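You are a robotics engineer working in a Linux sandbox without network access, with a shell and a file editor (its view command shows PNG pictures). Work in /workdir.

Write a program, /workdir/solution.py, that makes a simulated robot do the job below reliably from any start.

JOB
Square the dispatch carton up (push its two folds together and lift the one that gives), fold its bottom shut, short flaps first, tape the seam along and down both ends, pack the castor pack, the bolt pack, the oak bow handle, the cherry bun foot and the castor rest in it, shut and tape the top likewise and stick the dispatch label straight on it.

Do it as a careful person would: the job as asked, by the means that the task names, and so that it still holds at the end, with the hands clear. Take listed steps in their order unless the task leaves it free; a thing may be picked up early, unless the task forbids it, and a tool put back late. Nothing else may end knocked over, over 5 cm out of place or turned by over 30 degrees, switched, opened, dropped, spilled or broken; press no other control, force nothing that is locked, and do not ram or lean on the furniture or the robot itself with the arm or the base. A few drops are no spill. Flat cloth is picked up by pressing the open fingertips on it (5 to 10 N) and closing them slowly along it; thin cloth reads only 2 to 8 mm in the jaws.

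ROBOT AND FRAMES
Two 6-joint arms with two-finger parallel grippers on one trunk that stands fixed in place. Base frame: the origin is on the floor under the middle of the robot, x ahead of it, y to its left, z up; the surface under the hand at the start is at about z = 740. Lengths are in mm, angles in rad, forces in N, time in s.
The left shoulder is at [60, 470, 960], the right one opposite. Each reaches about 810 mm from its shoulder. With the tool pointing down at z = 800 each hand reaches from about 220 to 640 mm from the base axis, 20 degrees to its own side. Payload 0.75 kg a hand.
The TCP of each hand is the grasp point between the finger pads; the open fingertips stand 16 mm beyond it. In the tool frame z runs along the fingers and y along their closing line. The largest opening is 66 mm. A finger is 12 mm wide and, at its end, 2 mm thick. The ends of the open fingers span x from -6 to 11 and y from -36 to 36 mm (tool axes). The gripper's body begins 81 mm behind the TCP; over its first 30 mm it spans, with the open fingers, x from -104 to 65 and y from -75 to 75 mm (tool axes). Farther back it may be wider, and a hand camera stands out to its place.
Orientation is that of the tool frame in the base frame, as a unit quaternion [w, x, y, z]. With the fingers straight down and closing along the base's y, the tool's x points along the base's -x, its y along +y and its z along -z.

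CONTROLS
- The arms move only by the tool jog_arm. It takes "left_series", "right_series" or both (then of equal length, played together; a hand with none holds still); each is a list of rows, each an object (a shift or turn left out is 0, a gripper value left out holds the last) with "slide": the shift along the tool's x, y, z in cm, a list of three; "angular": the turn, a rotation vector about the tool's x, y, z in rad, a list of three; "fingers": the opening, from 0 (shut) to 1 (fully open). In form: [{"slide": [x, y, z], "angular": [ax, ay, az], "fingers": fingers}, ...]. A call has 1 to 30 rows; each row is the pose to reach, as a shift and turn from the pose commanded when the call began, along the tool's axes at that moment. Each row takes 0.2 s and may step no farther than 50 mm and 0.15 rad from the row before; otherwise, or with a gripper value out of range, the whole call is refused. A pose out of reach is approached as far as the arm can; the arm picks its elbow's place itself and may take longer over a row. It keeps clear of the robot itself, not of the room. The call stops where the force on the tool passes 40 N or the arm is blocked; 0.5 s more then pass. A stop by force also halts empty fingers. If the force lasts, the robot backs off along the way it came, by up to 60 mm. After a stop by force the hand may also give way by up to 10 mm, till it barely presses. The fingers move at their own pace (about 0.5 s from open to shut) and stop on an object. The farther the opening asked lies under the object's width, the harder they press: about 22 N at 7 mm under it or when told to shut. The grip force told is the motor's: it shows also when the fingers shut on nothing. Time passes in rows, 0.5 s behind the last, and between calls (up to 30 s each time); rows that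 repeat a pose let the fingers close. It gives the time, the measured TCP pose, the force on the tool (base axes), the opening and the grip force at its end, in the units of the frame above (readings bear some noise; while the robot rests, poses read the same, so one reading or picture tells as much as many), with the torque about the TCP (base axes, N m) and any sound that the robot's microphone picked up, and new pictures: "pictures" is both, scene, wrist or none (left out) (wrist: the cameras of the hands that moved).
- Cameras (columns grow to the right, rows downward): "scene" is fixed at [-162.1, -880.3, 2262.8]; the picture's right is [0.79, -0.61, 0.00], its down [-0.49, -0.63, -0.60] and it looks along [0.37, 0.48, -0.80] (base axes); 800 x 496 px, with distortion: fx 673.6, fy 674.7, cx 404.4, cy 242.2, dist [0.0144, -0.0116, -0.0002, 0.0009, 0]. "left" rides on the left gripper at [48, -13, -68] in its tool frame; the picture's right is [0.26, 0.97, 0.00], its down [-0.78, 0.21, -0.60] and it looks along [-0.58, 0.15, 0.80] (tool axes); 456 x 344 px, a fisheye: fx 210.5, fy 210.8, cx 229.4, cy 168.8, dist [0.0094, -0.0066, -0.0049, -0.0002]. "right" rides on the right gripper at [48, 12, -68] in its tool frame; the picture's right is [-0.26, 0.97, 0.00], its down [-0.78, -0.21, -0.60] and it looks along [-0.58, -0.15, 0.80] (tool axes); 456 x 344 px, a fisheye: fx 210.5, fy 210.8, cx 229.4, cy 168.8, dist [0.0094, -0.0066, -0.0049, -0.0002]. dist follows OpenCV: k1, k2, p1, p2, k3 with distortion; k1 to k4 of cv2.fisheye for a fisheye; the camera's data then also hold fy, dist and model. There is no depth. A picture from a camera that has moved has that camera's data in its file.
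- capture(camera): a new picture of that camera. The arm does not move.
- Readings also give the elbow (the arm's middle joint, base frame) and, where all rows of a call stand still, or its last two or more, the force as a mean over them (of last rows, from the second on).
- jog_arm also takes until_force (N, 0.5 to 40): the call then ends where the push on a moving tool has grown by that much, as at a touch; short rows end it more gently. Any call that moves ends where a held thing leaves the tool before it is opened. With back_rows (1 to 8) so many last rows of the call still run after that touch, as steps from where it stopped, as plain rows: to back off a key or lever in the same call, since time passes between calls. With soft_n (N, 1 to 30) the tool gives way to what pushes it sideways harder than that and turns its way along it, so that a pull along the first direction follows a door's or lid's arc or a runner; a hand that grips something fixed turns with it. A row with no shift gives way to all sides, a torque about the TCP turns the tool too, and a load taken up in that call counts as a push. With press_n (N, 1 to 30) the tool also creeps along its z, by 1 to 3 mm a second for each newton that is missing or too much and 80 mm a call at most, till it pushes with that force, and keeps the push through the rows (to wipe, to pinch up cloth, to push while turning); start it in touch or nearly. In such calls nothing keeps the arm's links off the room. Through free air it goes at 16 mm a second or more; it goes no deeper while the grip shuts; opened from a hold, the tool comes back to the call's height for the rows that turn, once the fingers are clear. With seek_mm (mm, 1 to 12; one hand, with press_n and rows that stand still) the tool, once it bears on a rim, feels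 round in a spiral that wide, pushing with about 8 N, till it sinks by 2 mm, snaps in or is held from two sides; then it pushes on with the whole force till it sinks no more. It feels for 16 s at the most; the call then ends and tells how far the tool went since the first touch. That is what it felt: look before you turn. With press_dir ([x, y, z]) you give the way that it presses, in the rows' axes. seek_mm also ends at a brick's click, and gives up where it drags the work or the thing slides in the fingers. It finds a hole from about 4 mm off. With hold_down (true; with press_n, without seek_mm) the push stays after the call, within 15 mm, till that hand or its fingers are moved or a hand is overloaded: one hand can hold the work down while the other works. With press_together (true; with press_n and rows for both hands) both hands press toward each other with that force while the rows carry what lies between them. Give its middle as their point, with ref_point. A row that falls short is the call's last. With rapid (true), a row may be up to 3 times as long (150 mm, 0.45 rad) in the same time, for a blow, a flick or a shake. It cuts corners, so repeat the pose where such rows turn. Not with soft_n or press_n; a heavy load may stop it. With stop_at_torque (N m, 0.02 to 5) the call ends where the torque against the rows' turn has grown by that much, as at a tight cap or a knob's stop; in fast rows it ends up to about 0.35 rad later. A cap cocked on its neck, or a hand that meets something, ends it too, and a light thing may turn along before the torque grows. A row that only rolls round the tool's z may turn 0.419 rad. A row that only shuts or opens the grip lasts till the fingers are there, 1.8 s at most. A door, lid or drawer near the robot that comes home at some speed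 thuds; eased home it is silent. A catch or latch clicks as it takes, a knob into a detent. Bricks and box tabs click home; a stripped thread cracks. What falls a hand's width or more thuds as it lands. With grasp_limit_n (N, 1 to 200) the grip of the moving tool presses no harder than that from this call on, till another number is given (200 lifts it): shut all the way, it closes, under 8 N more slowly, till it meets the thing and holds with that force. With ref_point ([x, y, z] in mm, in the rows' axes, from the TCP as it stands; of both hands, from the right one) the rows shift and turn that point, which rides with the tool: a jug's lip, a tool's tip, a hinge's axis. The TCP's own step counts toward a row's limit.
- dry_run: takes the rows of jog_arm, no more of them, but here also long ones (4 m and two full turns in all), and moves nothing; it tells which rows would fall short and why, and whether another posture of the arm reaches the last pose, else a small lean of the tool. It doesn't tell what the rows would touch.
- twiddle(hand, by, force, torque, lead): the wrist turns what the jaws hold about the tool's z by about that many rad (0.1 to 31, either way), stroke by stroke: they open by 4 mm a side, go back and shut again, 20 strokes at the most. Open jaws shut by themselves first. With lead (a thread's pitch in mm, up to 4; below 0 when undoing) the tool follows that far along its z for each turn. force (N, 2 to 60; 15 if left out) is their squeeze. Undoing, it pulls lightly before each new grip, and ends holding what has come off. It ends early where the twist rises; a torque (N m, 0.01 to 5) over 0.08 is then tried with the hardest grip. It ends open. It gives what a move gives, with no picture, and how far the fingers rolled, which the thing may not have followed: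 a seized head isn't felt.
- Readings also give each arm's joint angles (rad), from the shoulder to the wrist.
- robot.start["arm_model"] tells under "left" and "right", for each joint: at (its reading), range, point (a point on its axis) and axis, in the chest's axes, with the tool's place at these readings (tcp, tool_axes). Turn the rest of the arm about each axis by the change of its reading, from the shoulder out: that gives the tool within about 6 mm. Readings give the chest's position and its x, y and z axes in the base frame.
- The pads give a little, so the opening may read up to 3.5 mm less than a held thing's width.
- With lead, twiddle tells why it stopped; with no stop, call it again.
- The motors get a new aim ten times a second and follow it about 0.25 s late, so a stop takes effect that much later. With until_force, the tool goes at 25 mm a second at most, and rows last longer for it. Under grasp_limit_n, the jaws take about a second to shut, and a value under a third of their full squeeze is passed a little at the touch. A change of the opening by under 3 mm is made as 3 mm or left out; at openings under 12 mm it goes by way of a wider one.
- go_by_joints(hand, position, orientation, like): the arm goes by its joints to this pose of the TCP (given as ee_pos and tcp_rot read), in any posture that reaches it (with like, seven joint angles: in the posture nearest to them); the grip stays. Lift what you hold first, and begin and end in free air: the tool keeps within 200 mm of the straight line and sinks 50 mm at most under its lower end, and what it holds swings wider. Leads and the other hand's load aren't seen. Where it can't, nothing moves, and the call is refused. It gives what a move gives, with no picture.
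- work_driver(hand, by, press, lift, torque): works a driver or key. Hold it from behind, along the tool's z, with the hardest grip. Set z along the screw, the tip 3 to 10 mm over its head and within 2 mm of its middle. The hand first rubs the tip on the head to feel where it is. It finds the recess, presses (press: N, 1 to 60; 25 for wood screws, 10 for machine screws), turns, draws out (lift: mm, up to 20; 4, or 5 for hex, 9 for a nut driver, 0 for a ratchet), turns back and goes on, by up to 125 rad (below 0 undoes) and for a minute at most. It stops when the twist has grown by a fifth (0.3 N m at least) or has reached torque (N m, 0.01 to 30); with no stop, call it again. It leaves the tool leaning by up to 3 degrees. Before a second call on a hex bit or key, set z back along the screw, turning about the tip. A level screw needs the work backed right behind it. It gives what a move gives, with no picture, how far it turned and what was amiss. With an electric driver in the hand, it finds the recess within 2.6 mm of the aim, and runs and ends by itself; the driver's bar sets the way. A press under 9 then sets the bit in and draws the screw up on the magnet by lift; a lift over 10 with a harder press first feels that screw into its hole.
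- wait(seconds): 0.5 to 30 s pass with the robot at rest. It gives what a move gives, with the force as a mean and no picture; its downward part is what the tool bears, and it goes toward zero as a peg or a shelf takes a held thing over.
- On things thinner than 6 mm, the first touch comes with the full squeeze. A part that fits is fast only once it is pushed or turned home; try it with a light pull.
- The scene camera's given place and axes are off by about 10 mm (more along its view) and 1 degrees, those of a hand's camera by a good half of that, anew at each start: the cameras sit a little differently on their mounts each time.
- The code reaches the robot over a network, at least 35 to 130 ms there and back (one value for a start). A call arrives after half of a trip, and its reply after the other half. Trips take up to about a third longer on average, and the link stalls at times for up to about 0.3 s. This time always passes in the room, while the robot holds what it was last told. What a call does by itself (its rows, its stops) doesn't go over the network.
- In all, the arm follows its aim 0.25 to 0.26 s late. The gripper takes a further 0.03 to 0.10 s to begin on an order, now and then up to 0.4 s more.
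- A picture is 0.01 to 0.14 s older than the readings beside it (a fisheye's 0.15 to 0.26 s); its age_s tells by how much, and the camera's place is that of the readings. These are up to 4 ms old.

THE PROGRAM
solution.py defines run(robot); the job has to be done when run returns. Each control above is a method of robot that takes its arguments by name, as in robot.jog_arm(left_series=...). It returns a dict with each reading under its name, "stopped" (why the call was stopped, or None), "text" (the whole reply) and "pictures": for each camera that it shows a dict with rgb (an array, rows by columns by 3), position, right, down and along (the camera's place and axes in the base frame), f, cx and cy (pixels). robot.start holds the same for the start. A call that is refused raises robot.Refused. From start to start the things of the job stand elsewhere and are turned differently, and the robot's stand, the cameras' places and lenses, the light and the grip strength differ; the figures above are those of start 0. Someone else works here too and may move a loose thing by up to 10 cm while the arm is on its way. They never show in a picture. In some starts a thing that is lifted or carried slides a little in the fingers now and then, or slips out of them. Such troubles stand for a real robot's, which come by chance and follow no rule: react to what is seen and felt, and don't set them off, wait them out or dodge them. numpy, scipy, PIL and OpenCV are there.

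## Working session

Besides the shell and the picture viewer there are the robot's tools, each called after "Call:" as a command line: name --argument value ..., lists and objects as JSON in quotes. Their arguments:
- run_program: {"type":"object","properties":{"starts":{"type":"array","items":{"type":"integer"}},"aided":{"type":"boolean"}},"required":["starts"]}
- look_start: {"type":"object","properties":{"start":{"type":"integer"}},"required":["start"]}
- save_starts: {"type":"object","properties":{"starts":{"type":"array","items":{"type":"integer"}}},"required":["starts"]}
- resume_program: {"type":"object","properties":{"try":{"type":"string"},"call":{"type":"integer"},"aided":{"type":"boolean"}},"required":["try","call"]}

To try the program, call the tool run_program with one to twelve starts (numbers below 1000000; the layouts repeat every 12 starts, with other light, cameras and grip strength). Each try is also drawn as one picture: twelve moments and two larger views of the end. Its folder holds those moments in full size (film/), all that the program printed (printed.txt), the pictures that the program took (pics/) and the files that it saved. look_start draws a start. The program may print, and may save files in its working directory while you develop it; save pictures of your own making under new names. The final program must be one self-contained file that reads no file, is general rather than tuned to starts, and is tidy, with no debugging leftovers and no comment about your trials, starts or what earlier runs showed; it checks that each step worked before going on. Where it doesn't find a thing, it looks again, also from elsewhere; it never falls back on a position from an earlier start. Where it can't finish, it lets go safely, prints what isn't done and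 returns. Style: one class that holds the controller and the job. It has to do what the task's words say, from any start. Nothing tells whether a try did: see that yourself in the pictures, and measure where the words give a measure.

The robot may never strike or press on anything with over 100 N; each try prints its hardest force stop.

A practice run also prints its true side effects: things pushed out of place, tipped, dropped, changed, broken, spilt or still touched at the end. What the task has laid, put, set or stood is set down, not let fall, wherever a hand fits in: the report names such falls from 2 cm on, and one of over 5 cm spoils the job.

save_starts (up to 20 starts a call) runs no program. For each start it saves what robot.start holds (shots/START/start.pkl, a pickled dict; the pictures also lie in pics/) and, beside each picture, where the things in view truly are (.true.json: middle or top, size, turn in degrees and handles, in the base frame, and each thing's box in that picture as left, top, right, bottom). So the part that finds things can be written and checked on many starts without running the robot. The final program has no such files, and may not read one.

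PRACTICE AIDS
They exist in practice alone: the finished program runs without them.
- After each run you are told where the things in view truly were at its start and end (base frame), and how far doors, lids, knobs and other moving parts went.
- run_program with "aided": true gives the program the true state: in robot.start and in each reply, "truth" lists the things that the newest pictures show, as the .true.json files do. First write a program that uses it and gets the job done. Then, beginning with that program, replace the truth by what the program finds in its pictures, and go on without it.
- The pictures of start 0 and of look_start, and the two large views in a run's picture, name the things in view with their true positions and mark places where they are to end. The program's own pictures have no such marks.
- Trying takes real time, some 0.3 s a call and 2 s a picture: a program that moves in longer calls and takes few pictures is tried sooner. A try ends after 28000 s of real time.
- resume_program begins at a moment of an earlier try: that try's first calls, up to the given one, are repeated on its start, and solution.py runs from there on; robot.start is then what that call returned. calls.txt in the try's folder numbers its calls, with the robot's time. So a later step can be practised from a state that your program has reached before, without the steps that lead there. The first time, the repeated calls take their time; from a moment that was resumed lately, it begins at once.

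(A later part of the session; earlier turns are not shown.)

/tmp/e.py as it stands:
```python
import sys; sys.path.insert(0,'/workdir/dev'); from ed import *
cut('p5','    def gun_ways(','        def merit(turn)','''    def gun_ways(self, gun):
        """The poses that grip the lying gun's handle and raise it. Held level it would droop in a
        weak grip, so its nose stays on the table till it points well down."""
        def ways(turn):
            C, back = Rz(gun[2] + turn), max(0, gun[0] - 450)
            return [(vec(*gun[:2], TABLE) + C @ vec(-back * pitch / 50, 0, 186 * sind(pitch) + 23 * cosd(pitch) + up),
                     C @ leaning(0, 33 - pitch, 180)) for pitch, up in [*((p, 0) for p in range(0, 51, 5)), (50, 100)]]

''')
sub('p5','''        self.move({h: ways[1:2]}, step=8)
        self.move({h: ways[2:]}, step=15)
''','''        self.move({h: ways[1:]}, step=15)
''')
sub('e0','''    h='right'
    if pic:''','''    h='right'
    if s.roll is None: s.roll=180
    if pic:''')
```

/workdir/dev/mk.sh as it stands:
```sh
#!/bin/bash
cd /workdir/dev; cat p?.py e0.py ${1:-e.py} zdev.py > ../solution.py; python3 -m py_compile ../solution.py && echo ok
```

```bash
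cd /workdir && cut -c1-200 runs/091_start42/log.txt; cat dev/final.py; cat dev/p2.py dev/p3.py
```

```text
resumed 99 0.6
   find tape gun [ 460.7 -360.5    1.3] 1.0
   near [-2.4 -1.1  0.4] 1.0
   near [-1.   0.8  0.2] 0.9925925925925926
   in hand [-3.   8.8 56.4  1.3] 0.99 [-321.5   91.   -62. ]
109 measured g56 tw-0.8 true [-322.  107.  -66.] model [-322.   91.  -62.] F [ 0.2 -0.5 -5.4]
   in hand [-5.   8.9 56.1  1.2] 0.92 [-363.5   51.    49.2]
112 measured g56 tw-2.0 true [-374.   65.   48.] model [-364.   51.   49.] F [-1.8 -2.9 -3.7]
   find tape gun [ 454.7 -362.2    1.4] 0.9873417721518988
   near [-2.4  0.1  0.4] 1.0
   near [-0.8  1.3  0. ] 1.0
   in hand [-1.3  8.7 57.   1.2] 0.97 [-320.8   89.3  -63.1]
127 measured g56 tw-1.0 true [-325.  106.  -67.] model [-321.   89.  -63.] F [ 0.7  0.2 -5.7]
   in hand [-3.2  8.6 57.   1.1] 0.92 [-361.7   54.2   51.3]
130 measured g57 tw-1.4 true [-371.   66.   52.] model [-362.   54.   51.] F [-2.1 -2.5 -4.7]
real 84 s, sim 269 s
"""Strip the development calls from dev/p?.py -> /workdir/final.py"""
import glob,re
src=''.join(open(f).read() for f in sorted(glob.glob('/workdir/dev/p?.py')))
out=[]
for l in src.split('\n'):
    if re.match(r"\s*(self\.(P|show|showgun|showfit|init_job)\(|self\.cands =|if not look: self\.showgun)",l): continue
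    l=re.sub(r"; (LB\(self|self\.showgun\().*$","",l)
    out.append(l)
src='\n'.join(out)
src=re.sub(r'\n\n\n+(    # -)',r'\n\n\1',src)
src=re.sub(r'([^\n])\n(    # ------|    def seat)',r'\1\n\n\2',src)
src=re.sub(r'except Trouble as trouble:\n(?!.*trouble)',r'except Trouble:\n',src) if 0 else src
L=src.split('\n')
for i,l in enumerate(L):
    if l.strip()=='except Trouble as trouble:':
        ind=len(l)-len(l.lstrip()); j=i+1
        while L[j].strip() and len(L[j])-len(L[j].lstrip())>ind: j+=1
        if not any('trouble' in k for k in L[i+1:j]): L[i]=l.replace(' as trouble','')
src='\n'.join(L).rstrip('\n')+'\n\n\ndef run(robot):\n    CartonJob(robot).run()\n'
open('/workdir/final.py','w').write(src)
    def seat(self, view, mount=None):
        """The camera in its tool's frame."""
        cam = dict(view, p=view["seat"][0], R=view["seat"][1])
        return nudged(cam, self.mount[view["hand"]] if mount is None else mount)

    def camera(self, view, offset=None, mount=None):
        """The camera in the base frame."""
        h = view["hand"]
        p, R = forward(h, view["q"] + (self.offset[h] if offset is None else offset))[:2]
        cam = self.seat(view, mount)
        return dict(cam, p=p + R @ cam["p"], R=R @ cam["R"])

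    def clear_part(self, view):
        """The part of a picture that is inside the lens circle and not behind the fingers."""
        return lens_circle(view) * ~fill(self.seat(view), finger_solids(view["opening"]), 3)

    # ------------------------------------------------------------ calibration

    def find_fingers(self, views):
        """Camera place in the tool, from the open fingers, which stay dark in all pictures."""
        image = -gaussian_filter(np.max([v["rgb"][..., 0] for v in views], 0).astype(float), 0.6)
        cam, (P, T, N), mask = self.seat(views[0], np.zeros(6)), finger_edges(), np.ones_like(image)
        shifts = grid(*[np.arange(-16, 16.1, 2)] * 3)
        best = shifts[contrast(cam, image, mask, P[::3] - shifts[:, None], T[::3], N[::3], 3).argmax()]
        return resect(nudged(cam, np.r_[best, 0, 0, 0]), image, mask, (P, T, N), (6, 4, 2),
                      vec(5, 5, 5, 10, 10, 10))

    def find_flat(self, view):
        """Rough x, y and turn of the flat carton anywhere on the table."""
        cam, image, mask = self.camera(view), tinted(view["rgb"], TAN), self.clear_part(view)
        image = gaussian_filter(np.clip(image, 0, 110), 3)
        spots = grid(np.arange(250, 650, 12), np.arange(-200, 280, 12), [TABLE])
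        best = []
        for turn in range(-48, 49, 6):
            P, T, N = placed([a[::3] for a in flat_edges()], 0, Rz(turn))
            score = contrast(cam, image, mask, P + spots[:, None], T, N, 6)
            best.append((score.max(), *spots[score.argmax()][:2], turn))
        return vec(*max(best)[1:])

    def sight_flat(self, view, flat):
        """The camera's pose as the flat carton shows it, in the carton's frame."""
        cam, image, mask = self.camera(view), tinted(view["rgb"], TAN), self.clear_part(view)
        C = Rz(flat[2])
        cam.update(p=C.T @ (cam["p"] - vec(*flat[:2], TABLE)), R=C.T @ cam["R"])
        P, T, N = (a[::2] for a in flat_edges())
        turns = grid(*[np.arange(-175, 176, 35)] * 3)
        turned = np.einsum("kji,nj->kni", Rotation.from_rotvec(turns / 1000).as_matrix(), P - cam["p"])
        score = contrast(cam, gaussian_filter(np.clip(image, 0, 110), 2), mask, turned + cam["p"], T, N, 5)
        return max((resect(nudged(cam, np.r_[0, 0, 0, turns[k]]), image, mask, flat_edges(),
                           (12, 8, 4, 3), vec(15, 15, 15, 50, 50, 50)) for k in np.argsort(-score)[:3]),
                   key=lambda sight: sight[2])

    def adjust(self, fingers, sights, flat):
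        """Joint zeros, camera mounts and the carton's place that suit all sightings best."""
        def whiten(information, spread):
            covariance = np.linalg.inv(information + 1e-6 * np.eye(6)) + np.diag(spread ** 2)
            return np.linalg.inv(np.linalg.cholesky(covariance))

        def miss(cam, seen, p=0, C=np.eye(3)):
            return np.r_[C.T @ (cam["p"] - p) - seen["p"], rotvec(C.T @ cam["R"] @ seen["R"].T) * 1000]

        tips = {h: whiten(fingers[h][1], vec(0.7, 0.7, 0.7, 4, 4, 4)) for h in HANDS}
        weights = [whiten(sight[1], vec(2, 2, 2, 5, 5, 5)) for sight in sights]
        spread = np.tile(np.r_[np.radians([1.5, 1.2, 1.2, 3, 3, 3]) * 1000, 5, 5, 5, 10, 10, 10], 2)

        def errors(x):
            own = dict(zip(HANDS, x[:24].reshape(2, 2, 6)))
            out = [x[:24] / spread, (x[24:] - flat) / 500]
            out += [tips[h] @ miss(self.seat(fingers[h][0], own[h][1]), fingers[h][0]) for h in HANDS]
            for (seen, _, _), weight in zip(sights, weights):
                zeros, mount = own[seen["hand"]]
                out.append(weight @ miss(self.camera(seen, zeros / 1000, mount), seen,
                                        vec(*x[24:26], TABLE), Rz(x[26])))
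            return np.concatenate(out)

        start = np.concatenate([np.r_[self.offset[h] * 1000, self.mount[h]] for h in HANDS] + [flat])
        fit = least_squares(errors, start, loss="soft_l1", f_scale=2, max_nfev=8, diff_step=None)
        for h, (zeros, mount) in zip(HANDS, fit.x[:24].reshape(2, 2, 6)):
            self.offset[h], self.mount[h] = zeros / 1000, mount
        return fit.x[24:], np.abs(fit.fun[39:]).reshape(-1, 6).max(1)

    def calibrate_from(self, views):
        fingers = {h: self.find_fingers([v for v in views if v["hand"] == h]) for h in HANDS}
        flat, _ = self.adjust(fingers, [], np.zeros(3))
        flat, sights, misfit = self.find_flat(views[0]), [], [np.inf]
        for view in views:
            sight = self.sight_flat(view, flat)
            if sight[2] > 0.6:
                sights.append(sight)
                flat, misfit = self.adjust(fingers, sights, flat)
        if any(sum(s[0]["hand"] == h for s in sights) < 3 for h in HANDS) or np.median(misfit) > 3:
            return None
        return flat

    def calibrate(self):
        """Look at the flat carton from several sides: that gives its place and the arms' errors."""
        for h in HANDS:
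            with suppress(Trouble):
                self.jump(h, self.posture(h, [(self.pose(h)[0] + 30 * Z, DOWN)])[1])
        target = vec(440, -40, TABLE)
        for higher in (0, 25, -20):
            views = []
            for pair in zip(VIEWS, VIEWS[::-1]):
                self.swing({h: [self.view_pose(h, target, vec(x, y * SIDE[h], z + higher), head * SIDE[h])]
                            for h, (x, y, z, head) in zip(HANDS, pair)}, hold=1)
                views += [self.look(h) for h in HANDS]
                if len(views) == 2:
                    flat = self.find_flat(views[0])
                    target[:2] = np.clip(flat[:2] - 85 * Rz(flat[2])[:2, 1], (360, -100), (520, 10))
            flat = self.calibrate_from(views)
            if flat is not None:
                return flat
        raise Trouble("the flat carton was not found")


    # ------------------------------------------------------------ looking

    def sight(self, h):
        view = self.look(h)
        return dict(self.camera(view), mask=self.clear_part(view))

    def peek(self, target, eyes, up=15):
        """Pictures of a target from each hand's eye point, or from as near to it as the arm gets."""
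        def merit(h, way):
            room = gap(way[0] + HAND_OUTLINE @ way[1].T, self.box, self.bulk)
            return self.posture(h, [way])[0] - 0.1 * way[1][2, 2] + min(0, room - 40) / 50

        def pose(h):
            for nearer in range(0, 121, 30):
                eye = eyes[h] + nearer * unit((shoulder(h) - eyes[h]) * (1, 1, 0))
                way = max((self.view_pose(h, target, eye, head, up) for head in range(-135, 136, 15)),
                          key=lambda way: merit(h, way))
                if self.posture(h, [way])[2] > 0:
                    break
            return way

        self.swing({h: [(*pose(h), self.goal[h][2] if self.holds(h) else FULL_OPEN)] for h in eyes}, hold=1)
        return [self.sight(h) for h in eyes]

    def match_box(self, cams, roll, bends):
        """The pose at which the carton in a given state suits the pictures best, and how well."""
        def model(x):
            return carton(x, roll, bends)

        best = (np.r_[self.box, self.rack], 0)
        for span, turn in ((30, 8), (120, 32)):
            x = search(cams, model, np.r_[self.box, self.rack], TAN, span, np.linspace(-turn, turn, 9))
            x = search(cams, model, x, TAN, 18, (-4, -2, 0, 2, 4))
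            loose = 0.1 if bends[0, 1] > 80 else 10
            best = max(best, fit(cams, model, x, TAN, vec(30, 30, 10, loose)), key=lambda b: b[1])
            if best[1] > 0.7:
                break
        self.showfit(cams, model, best)
        return best

    def expect(self, roll, end=0, bends=None):
        """Note the state that a step is about to give the carton; the next look has to confirm it."""
        self.former = self.former or (self.roll, self.bends.copy())
        self.roll = roll
        if bends:
            self.bends[end] = bends

    def fit_box(self, cams):
        """Bring what is known of the carton into line with pictures; tells whether they show it."""
        state = self.roll, self.bends
        x, share = self.match_box(cams, *state)
        if self.former and share < 0.85:
            other, rival = self.match_box(cams, *self.former)
            if rival > share + 0.03:
                x, share, state = other, rival, self.former
        if share > 0.55:
            self.box, self.rack, (self.roll, self.bends), self.former = x[:3], x[3], state, None
        return share > 0.55

    def find_box(self):
        """Look at the carton with the empty hands; tells whether it is as and where it was expected."""
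        box, roll, bends = self.box, self.roll, self.bends.copy()
        if self.gun_rest and self.holds("right") and norm(self.goal["right"][0] - self.gun_park[0]) > 5:
            self.stand_aside("left")
            self.swing({"right": [self.gun_park]})
        for back, side, high in ((70, 200, 170), (20, 260, 120), (120, 240, 200)):
            top = vec(*np.clip(self.box[:2], (350, -110), (480, 60)), TABLE + self.bulk[2])
            eyes = {h: top + vec(-back, side * SIDE[h], high) for h in HANDS if not self.holds(h)}
            if self.fit_box(self.peek(top - self.bulk[2] / 2 * Z, eyes)):
                return self.roll == roll and (self.bends == bends).all() and norm(self.box[:2] - box[:2]) < 22
        raise Trouble("the carton is not where and how it should be")

    # ------------------------------------------------------------ squaring up

    def at_fold(self, y, z, lean, push=(0, 0), opening=0):
        """The right-hand fingertip on the line along which the flat carton is pushed."""
        C = Rz(self.flat[2])
        tip = vec(-25, y + opening / 2 * cosd(lean), z + opening / 2 * sind(lean))
        return at_tip(vec(*self.flat[:2], TABLE) + C @ tip, C @ Rx(lean) @ DOWN, opening, C @ vec(0, *push))

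    def on_line(self, h):
        return (Rz(-self.flat[2]) @ (self.tip(h) - vec(*self.flat[:2], TABLE)))[1:]

    def look_for_flat(self, angles):
        for back, high in ((110, 1100), (60, 1060), (150, 1140)):
            middle = vec(*self.flat[:2], TABLE) - 60 * Rz(self.flat[2]) @ Y
            eyes = {h: vec(middle[0] - back, middle[1] + 190 * SIDE[h], high) for h in HANDS}
            cams = self.peek(middle, eyes)
            flat, share = max((self.locate(cams, flat_solids, np.r_[self.flat[:3], angle], TAN, 120, 24)
                               for angle in angles), key=lambda found: found[1])
            self.P('   flat', flat, share)
            if share > 0.65:
                self.flat = flat
                return
        raise Trouble("the carton was not found")

    def make_room(self):
        """Rake the flat carton's right end nearer where the tape roll is in the right hand's way,
        or where that arm would be too soft to push."""
        h, roll = "right", gun_solids(self.find_gun())[0].mean(0)
        for _ in range(3):
            C, origin = Rz(self.flat[2]), vec(*self.flat[:2], TABLE)
            x, y, _ = C.T @ (roll - origin)
            far = max((82 - x) * (np.hypot(x + 25, min(0, y + 365)) < 66),
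                      55 * (self.give(h, self.at_fold(-290, 8, 20), C @ Y) > 3))
            self.P('   roll', x, y, far)
            if not far:
                return
            R = leaning(self.flat[2] + 10, 22)
            ways = [at_tip(origin + C @ vec(along, -245, up), R, 0, (0, 0, -push)) for along, up, push in (
                (160, 110, 0), (160, 20, 0), (160, 2, 0), (155, 2, 2), (160 - far, 2, 2), (170 - far, 8, 0),
                (170 - far, 110, 0))]
            self.swing({h: ways})
            self.move({h: ways[1:]}, step=15)
            self.look_for_flat([2])

    def brace(self):
        """Set the left fingertip down behind the left fold, after easing aside what lies there."""
        at, high = self.at_fold, 100 + WIDTH * sind(self.flat[3])
        for _ in range(3):
            self.swing({"left": [at(135, 100, -8), at(128, 0, -30)], "right": [at(-303, high, 20)]}, hold=1)
            flat, share = self.locate([self.sight(h) for h in HANDS], flat_solids, self.flat, TAN, 30, 0)
            self.P('   hover', flat - self.flat, share)
            if share > 0.3 and norm(flat[:2] - self.flat[:2]) < 14:
                break
            self.look_for_flat([self.flat[3]])
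        if self.flat[3] < 8:
            self.move({"left": [at(112, 50, 12), at(112, 16, 12), at(138, 14, 12), at(142, 6, 12), at(172, 6, 12)],
                       "right": [at(-301, 20, 20)]}, step=20)
        self.move({"left": [at(134, 8, -14)]}, step=20)
        self.move({"left": [at(130, 4, -20), at(128, 2, -30), at(128, 0, -30, (0, -4))]}, step=8)
        if self.on_line("left")[1] > 6:
            raise Trouble("the left fingertip did not come down on the table")

    def break_folds(self, force, height):
        """Push the two folds together and lift the right one."""
        at = self.at_fold
        self.move({"right": [at(-300, 4, 20), at(-300, 2, 20), at(-300, 0, 20, (0, -4))]}, step=8)
        stop, low = self.on_line("left"), self.on_line("right")[1] + height
        self.P('   table', self.on_line("left"), self.on_line("right"))
        self.move({"left": [at(*stop, -30, (0, -0.7 * force))], "right": [at(-300, low, 20)]}, step=10)
        fold = stop[0] - 413
        left, right = (min(share * force, 60 / self.give(h, self.goal[h], Rz(self.flat[2]) @ Y))
                       for h, share in zip(HANDS, (0.8, 1)))
        self.move({"left": [at(*stop, -30, (-left, -0.7 * force))],
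                   "right": [at(fold, low, 20), at(fold, low, 20, (right, 0)),
                             at(fold + 2, 25, 16, (right, 1)), at(fold + 5, 45, 2, (right, 1))]}, step=8)
        self.show('lift'); self.P('   ', self.on_line("left"), self.on_line("right"))
        if self.on_line("left")[0] - self.on_line("right")[0] < 390 or self.on_line("right")[1] < 30:
            raise Trouble("the folds did not give")
        self.flat[:2] += Rz(self.flat[2])[:2, 1] * (self.on_line("left")[0] - 123)

        def raised(angle, push, lean):
            return at(-125 - WIDTH * cosd(angle), 7 + WIDTH * sind(angle), lean, (push, 0))

        self.move({"left": [at(123, stop[1], -30, (-8, -9))],
                   "right": [raised(25, 11, 15), raised(40, 9, 25)]}, step=15)
        self.show('40'); self.P('   ', self.on_line("left"), self.on_line("right"))
        if not 360 < self.on_line("left")[0] - self.on_line("right")[0] < 388:
            raise Trouble("the fold did not come up")
        self.move({"left": [at(123, stop[1], -30, (-6, -8))], "right": [raised(55, 3, 30)]}, step=15)
        self.move({"left": [at(123, stop[1], -30, (-2, -4))],
                   "right": [raised(40, 2, 25), raised(20, 0, 15), at(-305, 70, 12), at(-305, 100, 12)]}, step=20)
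        self.flat[3] = 15

    def bend_folds(self):
        """Hook the raised fold and take it over the top and well past square, for it springs back."""
        at, lean, first = self.at_fold, 12, self.flat[3] - 3
        low = self.on_line("left")[1]

        def hook(angle, push=(0, 0), slid=0, up=0, back=0):
            angle = max(angle, first)
            tipped = np.interp(angle, [110, 160], [lean, 0])
            hang = FULL_OPEN * sind(tipped)
            y = -LENGTH / 2 - WIDTH * cosd(angle) - BOARD * min(1, 1 / np.tan(np.radians(angle / 2)))
            y += hang * (np.tan(np.radians(tipped)) - np.tan(np.radians(max(0, angle - 90))))
            return at(y + slid - back, 7 + WIDTH * sind(angle) - hang + up, tipped, push, FULL_OPEN)

        shift = max(range(0, -171, -10), key=lambda slid: -abs(self.flat[1] + slid + 70) / 1000 + min(
            self.posture("left", [at(123 + slid, 0, -42)])[0], self.posture("right", [hook(133, slid=slid)])[0]))
        self.move({"right": [hook(0, up=60, back=15), hook(0, back=15), hook(0)]}, step=20)
        self.move({"left": [at(123, low, -30, (-6, -6))],
                   "right": [hook(13, (8, 0)), hook(20, (8, 0)), hook(40, (7, 0)), hook(55, (6, -1))]}, step=15)
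        self.show('hook55')
        self.move({"left": [at(123, low + 4, -30, (-4, 0))], "right": [hook(58, (4, -3))]}, step=8)
        slides = [(62, 0.4 * shift), (70, 0.8 * shift), (80, 0.95 * shift), (90, shift)]
        self.move({"left": [at(123 + slid, low + 4, -30 if angle < 75 else -42, (-4, 0)) for angle, slid in slides],
                   "right": [hook(angle, (4, -3), slid) for angle, slid in slides]}, step=15)
        self.move({"right": [hook(90, (2, -8), shift)]}, step=15)
        self.show('90')
        self.move({"left": [at(150 + shift, 30, -42), at(210 + shift, 100, -42), at(200, 150, -30)]})
        self.move({"right": [hook(angle, (0, -5), shift) for angle in np.linspace(90, 133, 6)]}, step=20)
        self.show('133')
        self.call("wait", seconds=15)
        self.move({"right": [hook(angle, (0, -2), shift) for angle in (125, 115, 105, 97)]
                   + [hook(95, slid=shift, up=40, back=15), hook(95, slid=shift - 60, up=70)]}, step=25)
        self.flat[:2] += Rz(self.flat[2])[:2, 1] * shift

    def square_up(self):
        self.flat = np.r_[self.calibrate(), 2]
        self.make_room()
        for force, height in ((20, 8), (23, 6), (23, 10), (21, 7), (23, 8)):
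            try:
                self.brace()
                if self.flat[3] < 8:
                    self.break_folds(force, height)
                self.bend_folds()
                self.box, self.roll = self.flat[:3] + (0, 0, 90), 90
                self.find_box()
                if abs(self.rack) < 12:
                    return
            except Trouble as trouble:
                self.P('  !!', trouble)
                self.draw_back()
            self.roll = None
            self.look_for_flat((2, 16, 45, 75))
        raise Trouble("the carton did not stay square")
```

```bash
cd /workdir && cat dev/e.py && sh dev/mk.sh && dev/mall 2>&1 | tail -14
```

```text
def exp(s):
    s.run()
ok
0 real 13 s, sim 674 s
1 real 12 s, sim 694 s
2 real 12 s, sim 658 s
3 real 13 s, sim 661 s
4 real 13 s, sim 668 s
5 real 12 s, sim 669 s
6 real 12 s, sim 677 s
7 real 13 s, sim 662 s
8 real 14 s, sim 702 s
9 real 13 s, sim 686 s
10 real 13 s, sim 668 s
11 real 13 s, sim 671 s
```

Call:
run_program --starts '[48,49,50,51,52,53,54,55,56,57,58,59]' --aided true

```text
start 48: the program ran to its end; ended at 761 s after 398 calls; force stops 0; side effects: none; picture: runs/092_start48/film.png
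truly, at the start (base frame, mm): dispatch carton middle [472.0, 57.0, 742.0], turned -105.0 degrees; castor pack middle [459.0, 400.0, 757.0], turned 156.0 degrees; dispatch carton inside top [429.0, 69.0, 828.0], turned -105.0 degrees; bolt pack middle [565.0, 266.0, 755.0], turned -123.0 degrees; oak bow handle middle [423.0, 285.0, 755.0], turned 104.0 degrees; cherry bun foot middle [670.0, 282.0, 759.0], turned -176.0 degrees; castor rest middle [324.0, 363.0, 749.0], turned -139.0 degrees; dispatch label middle [462.0, -498.0, 815.0], turned -86.0 degrees; dispatch carton back bottom flap middle [336.0, -82.0, 752.0], turned to 0.0 degrees (shut 90.0, open 0.0); dispatch carton right bottom flap middle [331.0, -116.0, 745.0], turned to -0.0 degrees (shut 90.0, open 0.0); dispatch carton back wall middle [427.0, -107.0, 752.0], turned to 178.0 degrees (shut 90.0, open 0.0); dispatch carton right wall middle [417.0, -141.0, 745.0], turned to 2.0 degrees (shut 90.0, open 0.0); dispatch carton front bottom flap middle [382.0, 82.0, 742.0], turned to 0.0 degrees (shut 90.0, open 0.0); dispatch carton left bottom flap middle [395.0, 115.0, 749.0], turned to 0.0 degrees (shut 90.0, open 0.0); dispatch carton back top flap middle [517.0, -132.0, 752.0], turned to 0.0 degrees (shut 90.0, open 0.0); dispatch carton left wall middle [481.0, 91.0, 749.0], turned to 2.0 degrees (shut 90.0, open 0.0)
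truly, at the end (base frame, mm): dispatch carton middle [484.0, -4.0, 792.0], turned -45.0 degrees; dispatch label middle [391.0, -94.0, 845.0], turned 45.0 degrees; dispatch carton back top flap middle [394.0, -98.0, 843.0], turned to 90.2 degrees (shut 90.0, open 0.0); dispatch carton left top flap middle [369.0, -10.0, 839.0], turned to 89.9 degrees (shut 90.0, open 0.0); dispatch carton front top flap middle [454.0, -34.0, 843.0], turned to 90.2 degrees (shut 90.0, open 0.0); dispatch carton right top flap middle [479.0, -123.0, 839.0], turned to 89.9 degrees (shut 90.0, open 0.0); dispatch carton back wall middle [364.0, -129.0, 792.0], turned to 91.2 degrees (shut 90.0, open 0.0); dispatch carton left wall middle [338.0, 20.0, 792.0], turned to 88.8 degrees (shut 90.0, open 0.0); dispatch carton right wall middle [510.0, -153.0, 792.0], turned to 88.8 degrees (shut 90.0, open 0.0); red tape gun middle [545.0, -321.0, 769.0], turned 0.0 degrees; label feeder middle [488.0, -496.0, 777.0], turned -86.0 degrees
truly, parts that move: dispatch carton back bottom flap turns from 90 (shut) to 0 (open) degrees: 0 at the start, -0.4 to 90.3 on the way, 90 at the end; dispatch carton right bottom flap turns from 90 (shut) to 0 (open) degrees: -0 at the start, -0 to 147.1 on the way, 89.7 at the end; dispatch carton back wall turns from 90 (shut) to 0 (open) degrees: 178 at the start, 45 to 178 on the way, 91.2 at the end; dispatch carton right wall turns from 90 (shut) to 0 (open) degrees: 2 at the start, 2 to 135 on the way, 88.8 at the end; dispatch carton front bottom flap turns from 90 (shut) to 0 (open) degrees: 0 at the start, -0.4 to 90.3 on the way, 90.1 at the end; dispatch carton left bottom flap turns from 90 (shut) to 0 (open) degrees: 0 at the start, 0 to 147.3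 on the way, 89.7 at the end; dispatch carton back top flap turns from 90 (shut) to 0 (open) degrees: 0 at the start, -2.1 to 90.3 on the way, 90.2 at the end; dispatch carton left wall turns from 90 (shut) to 0 (open) degrees: 2 at the start, 2 to 135 on the way, 88.8 at the end
The carton is packed, taped and labelled.

start 49: the program ran to its end; ended at 773 s after 404 calls; force stops 0; side effects: none; picture: runs/092_start49/film.png
truly, at the start (base frame, mm): dispatch carton middle [424.0, 24.0, 742.0], turned -74.0 degrees; castor pack middle [605.0, 327.0, 757.0], turned 137.0 degrees; dispatch carton inside top [381.0, 11.0, 828.0], turned -74.0 degrees; bolt pack middle [493.0, 248.0, 755.0], turned 21.0 degrees; oak bow handle middle [442.0, 413.0, 755.0], turned 50.0 degrees; cherry bun foot middle [310.0, 375.0, 759.0], turned -11.0 degrees; castor rest middle [387.0, 275.0, 749.0], turned 28.0 degrees; dispatch label middle [418.0, -533.0, 815.0], turned -76.0 degrees; dispatch carton left bottom flap middle [328.0, 32.0, 749.0], turned to 0.0 degrees (shut 90.0, open 0.0); dispatch carton front bottom flap middle [334.0, -3.0, 742.0], turned to 0.0 degrees (shut 90.0, open 0.0); dispatch carton left wall middle [414.0, 58.0, 749.0], turned to 2.0 degrees (shut 90.0, open 0.0); dispatch carton left top flap middle [500.0, 83.0, 749.0], turned to 0.0 degrees (shut 90.0, open 0.0); dispatch carton back bottom flap middle [382.0, -166.0, 752.0], turned to 0.0 degrees (shut 90.0, open 0.0); dispatch carton front top flap middle [514.0, 50.0, 742.0], turned to 0.0 degrees (shut 90.0, open 0.0); dispatch carton right bottom flap middle [396.0, -198.0, 745.0], turned to -0.0 degrees (shut 90.0, open 0.0); dispatch carton back wall middle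 [472.0, -139.0, 752.0], turned to 178.0 degrees (shut 90.0, open 0.0)
truly, at the end (base frame, mm): dispatch label middle [385.0, -96.0, 845.0], turned 46.0 degrees; dispatch carton back top flap middle [390.0, -102.0, 843.0], turned to 90.2 degrees (shut 90.0, open 0.0); dispatch carton left top flap middle [363.0, -14.0, 839.0], turned to 89.9 degrees (shut 90.0, open 0.0); dispatch carton front top flap middle [448.0, -37.0, 843.0], turned to 89.9 degrees (shut 90.0, open 0.0); dispatch carton right top flap middle [475.0, -125.0, 839.0], turned to 89.9 degrees (shut 90.0, open 0.0); dispatch carton back wall middle [360.0, -133.0, 792.0], turned to 91.5 degrees (shut 90.0, open 0.0); dispatch carton left wall middle [332.0, 15.0, 792.0], turned to 88.5 degrees (shut 90.0, open 0.0); dispatch carton right wall middle [507.0, -154.0, 792.0], turned to 88.5 degrees (shut 90.0, open 0.0); red tape gun middle [491.0, -343.0, 769.0], turned -2.0 degrees; label feeder middle [445.0, -526.0, 777.0], turned -76.0 degrees
truly, parts that move: dispatch carton left bottom flap turns from 90 (shut) to 0 (open) degrees: 0 at the start, 0 to 148.3 on the way, 89.7 at the end; dispatch carton front bottom flap turns from 90 (shut) to 0 (open) degrees: 0 at the start, -0.5 to 90.3 on the way, 90 at the end; dispatch carton left wall turns from 90 (shut) to 0 (open) degrees: 2 at the start, 2 to 135 on the way, 88.5 at the end; dispatch carton left top flap turns from 90 (shut) to 0 (open) degrees: 0 at the start, 0 to 147 on the way, 89.9 at the end; dispatch carton back bottom flap turns from 90 (shut) to 0 (open) degrees: 0 at the start, 0 to 90.3 on the way, 90 at the end; dispatch carton front top flap turns from 90 (shut) to 0 (open) degrees: 0 at the start, 0 to 90.3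 on the way, 89.9 at the end; dispatch carton right bottom flap turns from 90 (shut) to 0 (open) degrees: -0 at the start, -0 to 147.5 on the way, 89.7 at the end; dispatch carton back wall turns from 90 (shut) to 0 (open) degrees: 178 at the start, 45 to 178 on the way, 91.5 at the end
The carton is packed, taped and labelled.

start 50: the program ran to its end; ended at 989 s after 537 calls; force stops 0; side effects: none; picture: runs/092_start50/film.png
truly, at the start (base frame, mm): dispatch carton middle [503.0, 18.0, 742.0], turned -106.0 degrees; castor pack middle [547.0, 270.0, 757.0], turned 10.0 degrees; dispatch carton inside top [460.0, 31.0, 828.0], turned -106.0 degrees; bolt pack middle [555.0, 386.0, 755.0], turned 56.0 degrees; oak bow handle middle [428.0, 295.0, 755.0], turned -97.0 degrees; cherry bun foot middle [360.0, 216.0, 759.0], turned -51.0 degrees; castor rest middle [354.0, 338.0, 749.0], turned 138.0 degrees; dispatch label middle [678.0, -512.0, 815.0], turned -82.0 degrees; dispatch carton back bottom flap middle [365.0, -118.0, 752.0], turned to 0.0 degrees (shut 90.0, open 0.0); dispatch carton left bottom flap middle [426.0, 77.0, 749.0], turned to 0.0 degrees (shut 90.0, open 0.0); dispatch carton front bottom flap middle [413.0, 45.0, 742.0], turned to 0.0 degrees (shut 90.0, open 0.0); dispatch carton back wall middle [455.0, -145.0, 752.0], turned to 178.0 degrees (shut 90.0, open 0.0); dispatch carton left wall middle [513.0, 52.0, 749.0], turned to 2.0 degrees (shut 90.0, open 0.0); dispatch carton back top flap middle [545.0, -171.0, 752.0], turned to 0.0 degrees (shut 90.0, open 0.0); dispatch carton left top flap middle [599.0, 26.0, 749.0], turned to 0.0 degrees (shut 90.0, open 0.0); dispatch carton front top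 flap middle [593.0, -8.0, 742.0], turned to 0.0 degrees (shut 90.0, open 0.0)
truly, at the end (base frame, mm): dispatch carton middle [482.0, -16.0, 792.0], turned -46.0 degrees; dispatch label middle [389.0, -110.0, 845.0], turned 44.0 degrees; dispatch carton back top flap middle [390.0, -109.0, 843.0], turned to 90.1 degrees (shut 90.0, open 0.0); dispatch carton left top flap middle [367.0, -20.0, 839.0], turned to 89.9 degrees (shut 90.0, open 0.0); dispatch carton front top flap middle [451.0, -46.0, 843.0], turned to 90.2 degrees (shut 90.0, open 0.0); dispatch carton right top flap middle [475.0, -134.0, 839.0], turned to 89.9 degrees (shut 90.0, open 0.0); dispatch carton back wall middle [359.0, -139.0, 792.0], turned to 91.0 degrees (shut 90.0, open 0.0); dispatch carton left wall middle [336.0, 10.0, 792.0], turned to 89.0 degrees (shut 90.0, open 0.0); dispatch carton right wall middle [506.0, -165.0, 792.0], turned to 89.0 degrees (shut 90.0, open 0.0); red tape gun middle [565.0, -334.0, 769.0], turned -6.0 degrees
truly, parts that move: dispatch carton back bottom flap turns from 90 (shut) to 0 (open) degrees: 0 at the start, -1.4 to 90.3 on the way, 90 at the end; dispatch carton left bottom flap turns from 90 (shut) to 0 (open) degrees: 0 at the start, 0 to 147.4 on the way, 89.7 at the end; dispatch carton front bottom flap turns from 90 (shut) to 0 (open) degrees: 0 at the start, -1.4 to 90.3 on the way, 90 at the end; dispatch carton back wall turns from 90 (shut) to 0 (open) degrees: 178 at the start, 45 to 178 on the way, 91 at the end; dispatch carton left wall turns from 90 (shut) to 0 (open) degrees: 2 at the start, 2 to 135 on the way, 89 at the end; dispatch carton back top flap turns from 90 (shut) to 0 (open) degrees: 0 at the start, -2.3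 to 90.3 on the way, 90.1 at the end; dispatch carton left top flap turns from 90 (shut) to 0 (open) degrees: 0 at the start, 0 to 147.1 on the way, 89.9 at the end; dispatch carton front top flap turns from 90 (shut) to 0 (open) degrees: 0 at the start, 0 to 90.3 on the way, 90.2 at the end
Not done: the tape on the bottom has gaps.

start 51: the program ran to its end; ended at 756 s after 403 calls; force stops 0; side effects: none; picture: runs/092_start51/film.png
truly, at the start (base frame, mm): dispatch carton middle [491.0, 16.0, 742.0], turned -111.0 degrees; castor pack middle [647.0, 286.0, 757.0], turned -155.0 degrees; dispatch carton inside top [449.0, 32.0, 828.0], turned -111.0 degrees; bolt pack middle [469.0, 291.0, 755.0], turned 47.0 degrees; oak bow handle middle [533.0, 409.0, 755.0], turned 169.0 degrees; cherry bun foot middle [372.0, 220.0, 759.0], turned -95.0 degrees; castor rest middle [377.0, 318.0, 749.0], turned 26.0 degrees; dispatch label middle [580.0, -527.0, 815.0], turned -94.0 degrees; dispatch carton back bottom flap middle [342.0, -108.0, 752.0], turned to 0.0 degrees (shut 90.0, open 0.0); dispatch carton front bottom flap middle [403.0, 50.0, 742.0], turned to 0.0 degrees (shut 90.0, open 0.0); dispatch carton left bottom flap middle [420.0, 81.0, 749.0], turned to 0.0 degrees (shut 90.0, open 0.0); dispatch carton back wall middle [429.0, -142.0, 752.0], turned to 178.0 degrees (shut 90.0, open 0.0); dispatch carton left wall middle [503.0, 49.0, 749.0], turned to 2.0 degrees (shut 90.0, open 0.0); dispatch carton back top flap middle [517.0, -176.0, 752.0], turned to 0.0 degrees (shut 90.0, open 0.0); dispatch carton front top flap middle [578.0, -18.0, 742.0], turned to 0.0 degrees (shut 90.0, open 0.0); dispatch carton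 left top flap middle [587.0, 16.0, 749.0], turned to 0.0 degrees (shut 90.0, open 0.0)
truly, at the end (base frame, mm): dispatch carton middle [473.0, -19.0, 792.0], turned -41.0 degrees; castor pack middle [453.0, -37.0, 764.0], turned 136.0 degrees; dispatch label middle [580.0, -527.0, 815.0], turned -94.0 degrees; dispatch carton right top flap middle [476.0, -137.0, 840.0], turned to 88.5 degrees (shut 90.0, open 0.0); dispatch carton back top flap middle [383.0, -126.0, 869.0], turned to 52.7 degrees (shut 90.0, open 0.0); label feeder middle [606.0, -528.0, 777.0], turned -94.0 degrees; dispatch carton right wall middle [509.0, -165.0, 792.0], turned to 89.4 degrees (shut 90.0, open 0.0); red tape gun middle [598.0, -153.0, 818.0], turned -46.0 degrees; dispatch carton back wall middle [361.0, -152.0, 792.0], turned to 90.6 degrees (shut 90.0, open 0.0); dispatch carton front top flap middle [450.0, -46.0, 869.0], turned to 53.4 degrees (shut 90.0, open 0.0); dispatch carton right bottom flap middle [476.0, -137.0, 745.0], turned to 89.7 degrees (shut 90.0, open 0.0)
truly, parts that move: dispatch carton back bottom flap turns from 90 (shut) to 0 (open) degrees: 0 at the start, -1.5 to 90.3 on the way, 90 at the end; dispatch carton front bottom flap turns from 90 (shut) to 0 (open) degrees: 0 at the start, -1.4 to 90.3 on the way, 90 at the end; dispatch carton left bottom flap turns from 90 (shut) to 0 (open) degrees: 0 at the start, 0 to 148.2 on the way, 89.7 at the end; dispatch carton back wall turns from 90 (shut) to 0 (open) degrees: 178 at the start, 45 to 178 on the way, 90.6 at the end; dispatch carton left wall turns from 90 (shut) to 0 (open) degrees: 2 at the start, 2 to 135 on the way, 89.4 at the end; dispatch carton back top flap turns from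 90 (shut) to 0 (open) degrees: 0 at the start, -1.5 to 90.3 on the way, 52.7 at the end; dispatch carton front top flap turns from 90 (shut) to 0 (open) degrees: 0 at the start, -0.1 to 90.3 on the way, 53.4 at the end; dispatch carton left top flap turns from 90 (shut) to 0 (open) degrees: 0 at the start, 0 to 147.1 on the way, 88.3 at the end
Not done: stopped because the tape gun was not found; still to do: tape the top, label it.

start 52: the program ran to its end; ended at 761 s after 397 calls; force stops 0; side effects: none; picture: runs/092_start52/film.png
truly, at the start (base frame, mm): dispatch carton middle [408.0, 36.0, 742.0], turned -96.0 degrees; castor pack middle [517.0, 269.0, 757.0], turned 110.0 degrees; dispatch carton inside top [363.0, 40.0, 828.0], turned -96.0 degrees; bolt pack middle [626.0, 336.0, 755.0], turned -111.0 degrees; oak bow handle middle [408.0, 375.0, 755.0], turned 41.0 degrees; cherry bun foot middle [358.0, 230.0, 759.0], turned 155.0 degrees; castor rest middle [265.0, 303.0, 749.0], turned -136.0 degrees; dispatch label middle [411.0, -520.0, 815.0], turned -85.0 degrees; dispatch carton back wall middle [390.0, -133.0, 752.0], turned to 178.0 degrees (shut 90.0, open 0.0); dispatch carton back bottom flap middle [297.0, -123.0, 752.0], turned to 0.0 degrees (shut 90.0, open 0.0); dispatch carton front bottom flap middle [314.0, 46.0, 742.0], turned to 0.0 degrees (shut 90.0, open 0.0); dispatch carton right bottom flap middle [297.0, -159.0, 745.0], turned to -0.0 degrees (shut 90.0, open 0.0); dispatch carton right wall middle [386.0, -168.0, 745.0], turned to 2.0 degrees (shut 90.0, open 0.0); dispatch carton left bottom flap middle [322.0, 80.0, 749.0], turned to 0.0 degrees (shut 90.0, open 0.0); dispatch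 carton left wall middle [411.0, 71.0, 749.0], turned to 2.0 degrees (shut 90.0, open 0.0); dispatch carton back top flap middle [483.0, -143.0, 752.0], turned to 0.0 degrees (shut 90.0, open 0.0)
truly, at the end (base frame, mm): dispatch carton middle [489.0, -4.0, 792.0], turned -45.0 degrees; dispatch label middle [393.0, -93.0, 845.0], turned 45.0 degrees; dispatch carton back top flap middle [394.0, -93.0, 843.0], turned to 90.2 degrees (shut 90.0, open 0.0); dispatch carton left top flap middle [369.0, -9.0, 839.0], turned to 89.9 degrees (shut 90.0, open 0.0); dispatch carton front top flap middle [459.0, -35.0, 843.0], turned to 90.2 degrees (shut 90.0, open 0.0); dispatch carton right top flap middle [483.0, -118.0, 839.0], turned to 89.9 degrees (shut 90.0, open 0.0); dispatch carton back wall middle [363.0, -123.0, 792.0], turned to 88.3 degrees (shut 90.0, open 0.0); dispatch carton left wall middle [340.0, 22.0, 792.0], turned to 91.7 degrees (shut 90.0, open 0.0); dispatch carton right wall middle [512.0, -150.0, 792.0], turned to 91.7 degrees (shut 90.0, open 0.0); red tape gun middle [428.0, -351.0, 769.0], turned -3.0 degrees; leaflet middle [734.0, -102.0, 873.0], turned -90.0 degrees; label feeder middle [437.0, -518.0, 777.0], turned -85.0 degrees
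truly, parts that move: dispatch carton back wall turns from 90 (shut) to 0 (open) degrees: 178 at the start, 45 to 178 on the way, 88.3 at the end; dispatch carton back bottom flap turns from 90 (shut) to 0 (open) degrees: 0 at the start, -0.4 to 90.3 on the way, 90 at the end; dispatch carton front bottom flap turns from 90 (shut) to 0 (open) degrees: 0 at the start, -0.6 to 90.3 on the way, 90 at the end; dispatch carton right bottom flap turns from 90 (shut) to 0 (open) degrees: -0 at the start, -0 to 147.4 on the way, 89.7 at the end; dispatch carton right wall turns from 90 (shut) to 0 (open) degrees: 2 at the start, 2 to 135 on the way, 91.7 at the end; dispatch carton left bottom flap turns from 90 (shut) to 0 (open) degrees: 0 at the start, 0 to 147.8 on the way, 89.7 at the end; dispatch carton left wall turns from 90 (shut) to 0 (open) degrees: 2 at the start, 2 to 135 on the way, 91.7 at the end; dispatch carton back top flap turns from 90 (shut) to 0 (open) degrees: 0 at the start, -1.5 to 90.3 on the way, 90.2 at the end
The carton is packed, taped and labelled.

start 53: the program ran to its end; ended at 758 s after 397 calls; force stops 0; side effects: none; picture: runs/092_start53/film.png
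truly, at the start (base frame, mm): dispatch carton middle [445.0, 53.0, 742.0], turned -92.0 degrees; castor pack middle [416.0, 231.0, 757.0], turned 28.0 degrees; dispatch carton inside top [401.0, 55.0, 828.0], turned -92.0 degrees; bolt pack middle [571.0, 263.0, 755.0], turned 15.0 degrees; oak bow handle middle [515.0, 415.0, 755.0], turned -36.0 degrees; cherry bun foot middle [645.0, 377.0, 759.0], turned -87.0 degrees; castor rest middle [375.0, 312.0, 749.0], turned -89.0 degrees; dispatch label middle [630.0, -521.0, 815.0], turned -92.0 degrees; dispatch carton back bottom flap middle [344.0, -113.0, 752.0], turned to 0.0 degrees (shut 90.0, open 0.0); dispatch carton back wall middle [438.0, -117.0, 752.0], turned to 178.0 degrees (shut 90.0, open 0.0); dispatch carton front bottom flap middle [352.0, 57.0, 742.0], turned to 0.0 degrees (shut 90.0, open 0.0); dispatch carton left bottom flap middle [357.0, 92.0, 749.0], turned to 0.0 degrees (shut 90.0, open 0.0); dispatch carton left wall middle [447.0, 88.0, 749.0], turned to 2.0 degrees (shut 90.0, open 0.0); dispatch carton back top flap middle [532.0, -121.0, 752.0], turned to 0.0 degrees (shut 90.0, open 0.0); dispatch carton front top flap middle [539.0, 49.0, 742.0], turned to 0.0 degrees (shut 90.0, open 0.0); dispatch carton left top flap middle [537.0, 84.0, 749.0], turned to 0.0 degrees (shut 90.0, open 0.0)
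truly, at the end (base frame, mm): dispatch carton middle [482.0, -7.0, 792.0], turned -44.0 degrees; dispatch label middle [394.0, -104.0, 845.0], turned 46.0 degrees; dispatch carton back top flap middle [392.0, -101.0, 843.0], turned to 90.2 degrees (shut 90.0, open 0.0); dispatch carton left top flap middle [366.0, -15.0, 839.0], turned to 89.9 degrees (shut 90.0, open 0.0); dispatch carton front top flap middle [452.0, -38.0, 843.0], turned to 89.8 degrees (shut 90.0, open 0.0); dispatch carton right top flap middle [479.0, -124.0, 839.0], turned to 89.9 degrees (shut 90.0, open 0.0); dispatch carton back wall middle [362.0, -132.0, 792.0], turned to 90.3 degrees (shut 90.0, open 0.0); dispatch carton left wall middle [334.0, 15.0, 792.0], turned to 89.7 degrees (shut 90.0, open 0.0); dispatch carton right wall middle [510.0, -154.0, 792.0], turned to 89.7 degrees (shut 90.0, open 0.0); red tape gun middle [495.0, -306.0, 769.0], turned 4.0 degrees; leaflet middle [801.0, 67.0, 873.0], turned -98.0 degrees
truly, parts that move: dispatch carton back bottom flap turns from 90 (shut) to 0 (open) degrees: 0 at the start, -1.5 to 90.4 on the way, 90 at the end; dispatch carton back wall turns from 90 (shut) to 0 (open) degrees: 178 at the start, 45 to 178 on the way, 90.3 at the end; dispatch carton front bottom flap turns from 90 (shut) to 0 (open) degrees: 0 at the start, -1.4 to 90.4 on the way, 90 at the end; dispatch carton left bottom flap turns from 90 (shut) to 0 (open) degrees: 0 at the start, 0 to 147.9 on the way, 89.7 at the end; dispatch carton left wall turns from 90 (shut) to 0 (open) degrees: 2 at the start, 2 to 135 on the way, 89.7 at the end; dispatch carton back top flap turns from 90 (shut) to 0 (open) degrees: 0 at the start, -1.5 to 90.4 on the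 way, 90.2 at the end; dispatch carton front top flap turns from 90 (shut) to 0 (open) degrees: 0 at the start, 0 to 90.4 on the way, 89.8 at the end; dispatch carton left top flap turns from 90 (shut) to 0 (open) degrees: 0 at the start, 0 to 147.1 on the way, 89.9 at the end
The carton is packed, taped and labelled.

start 54: the program ran to its end; ended at 980 s after 527 calls; force stops 0; side effects: none; picture: runs/092_start54/film.png
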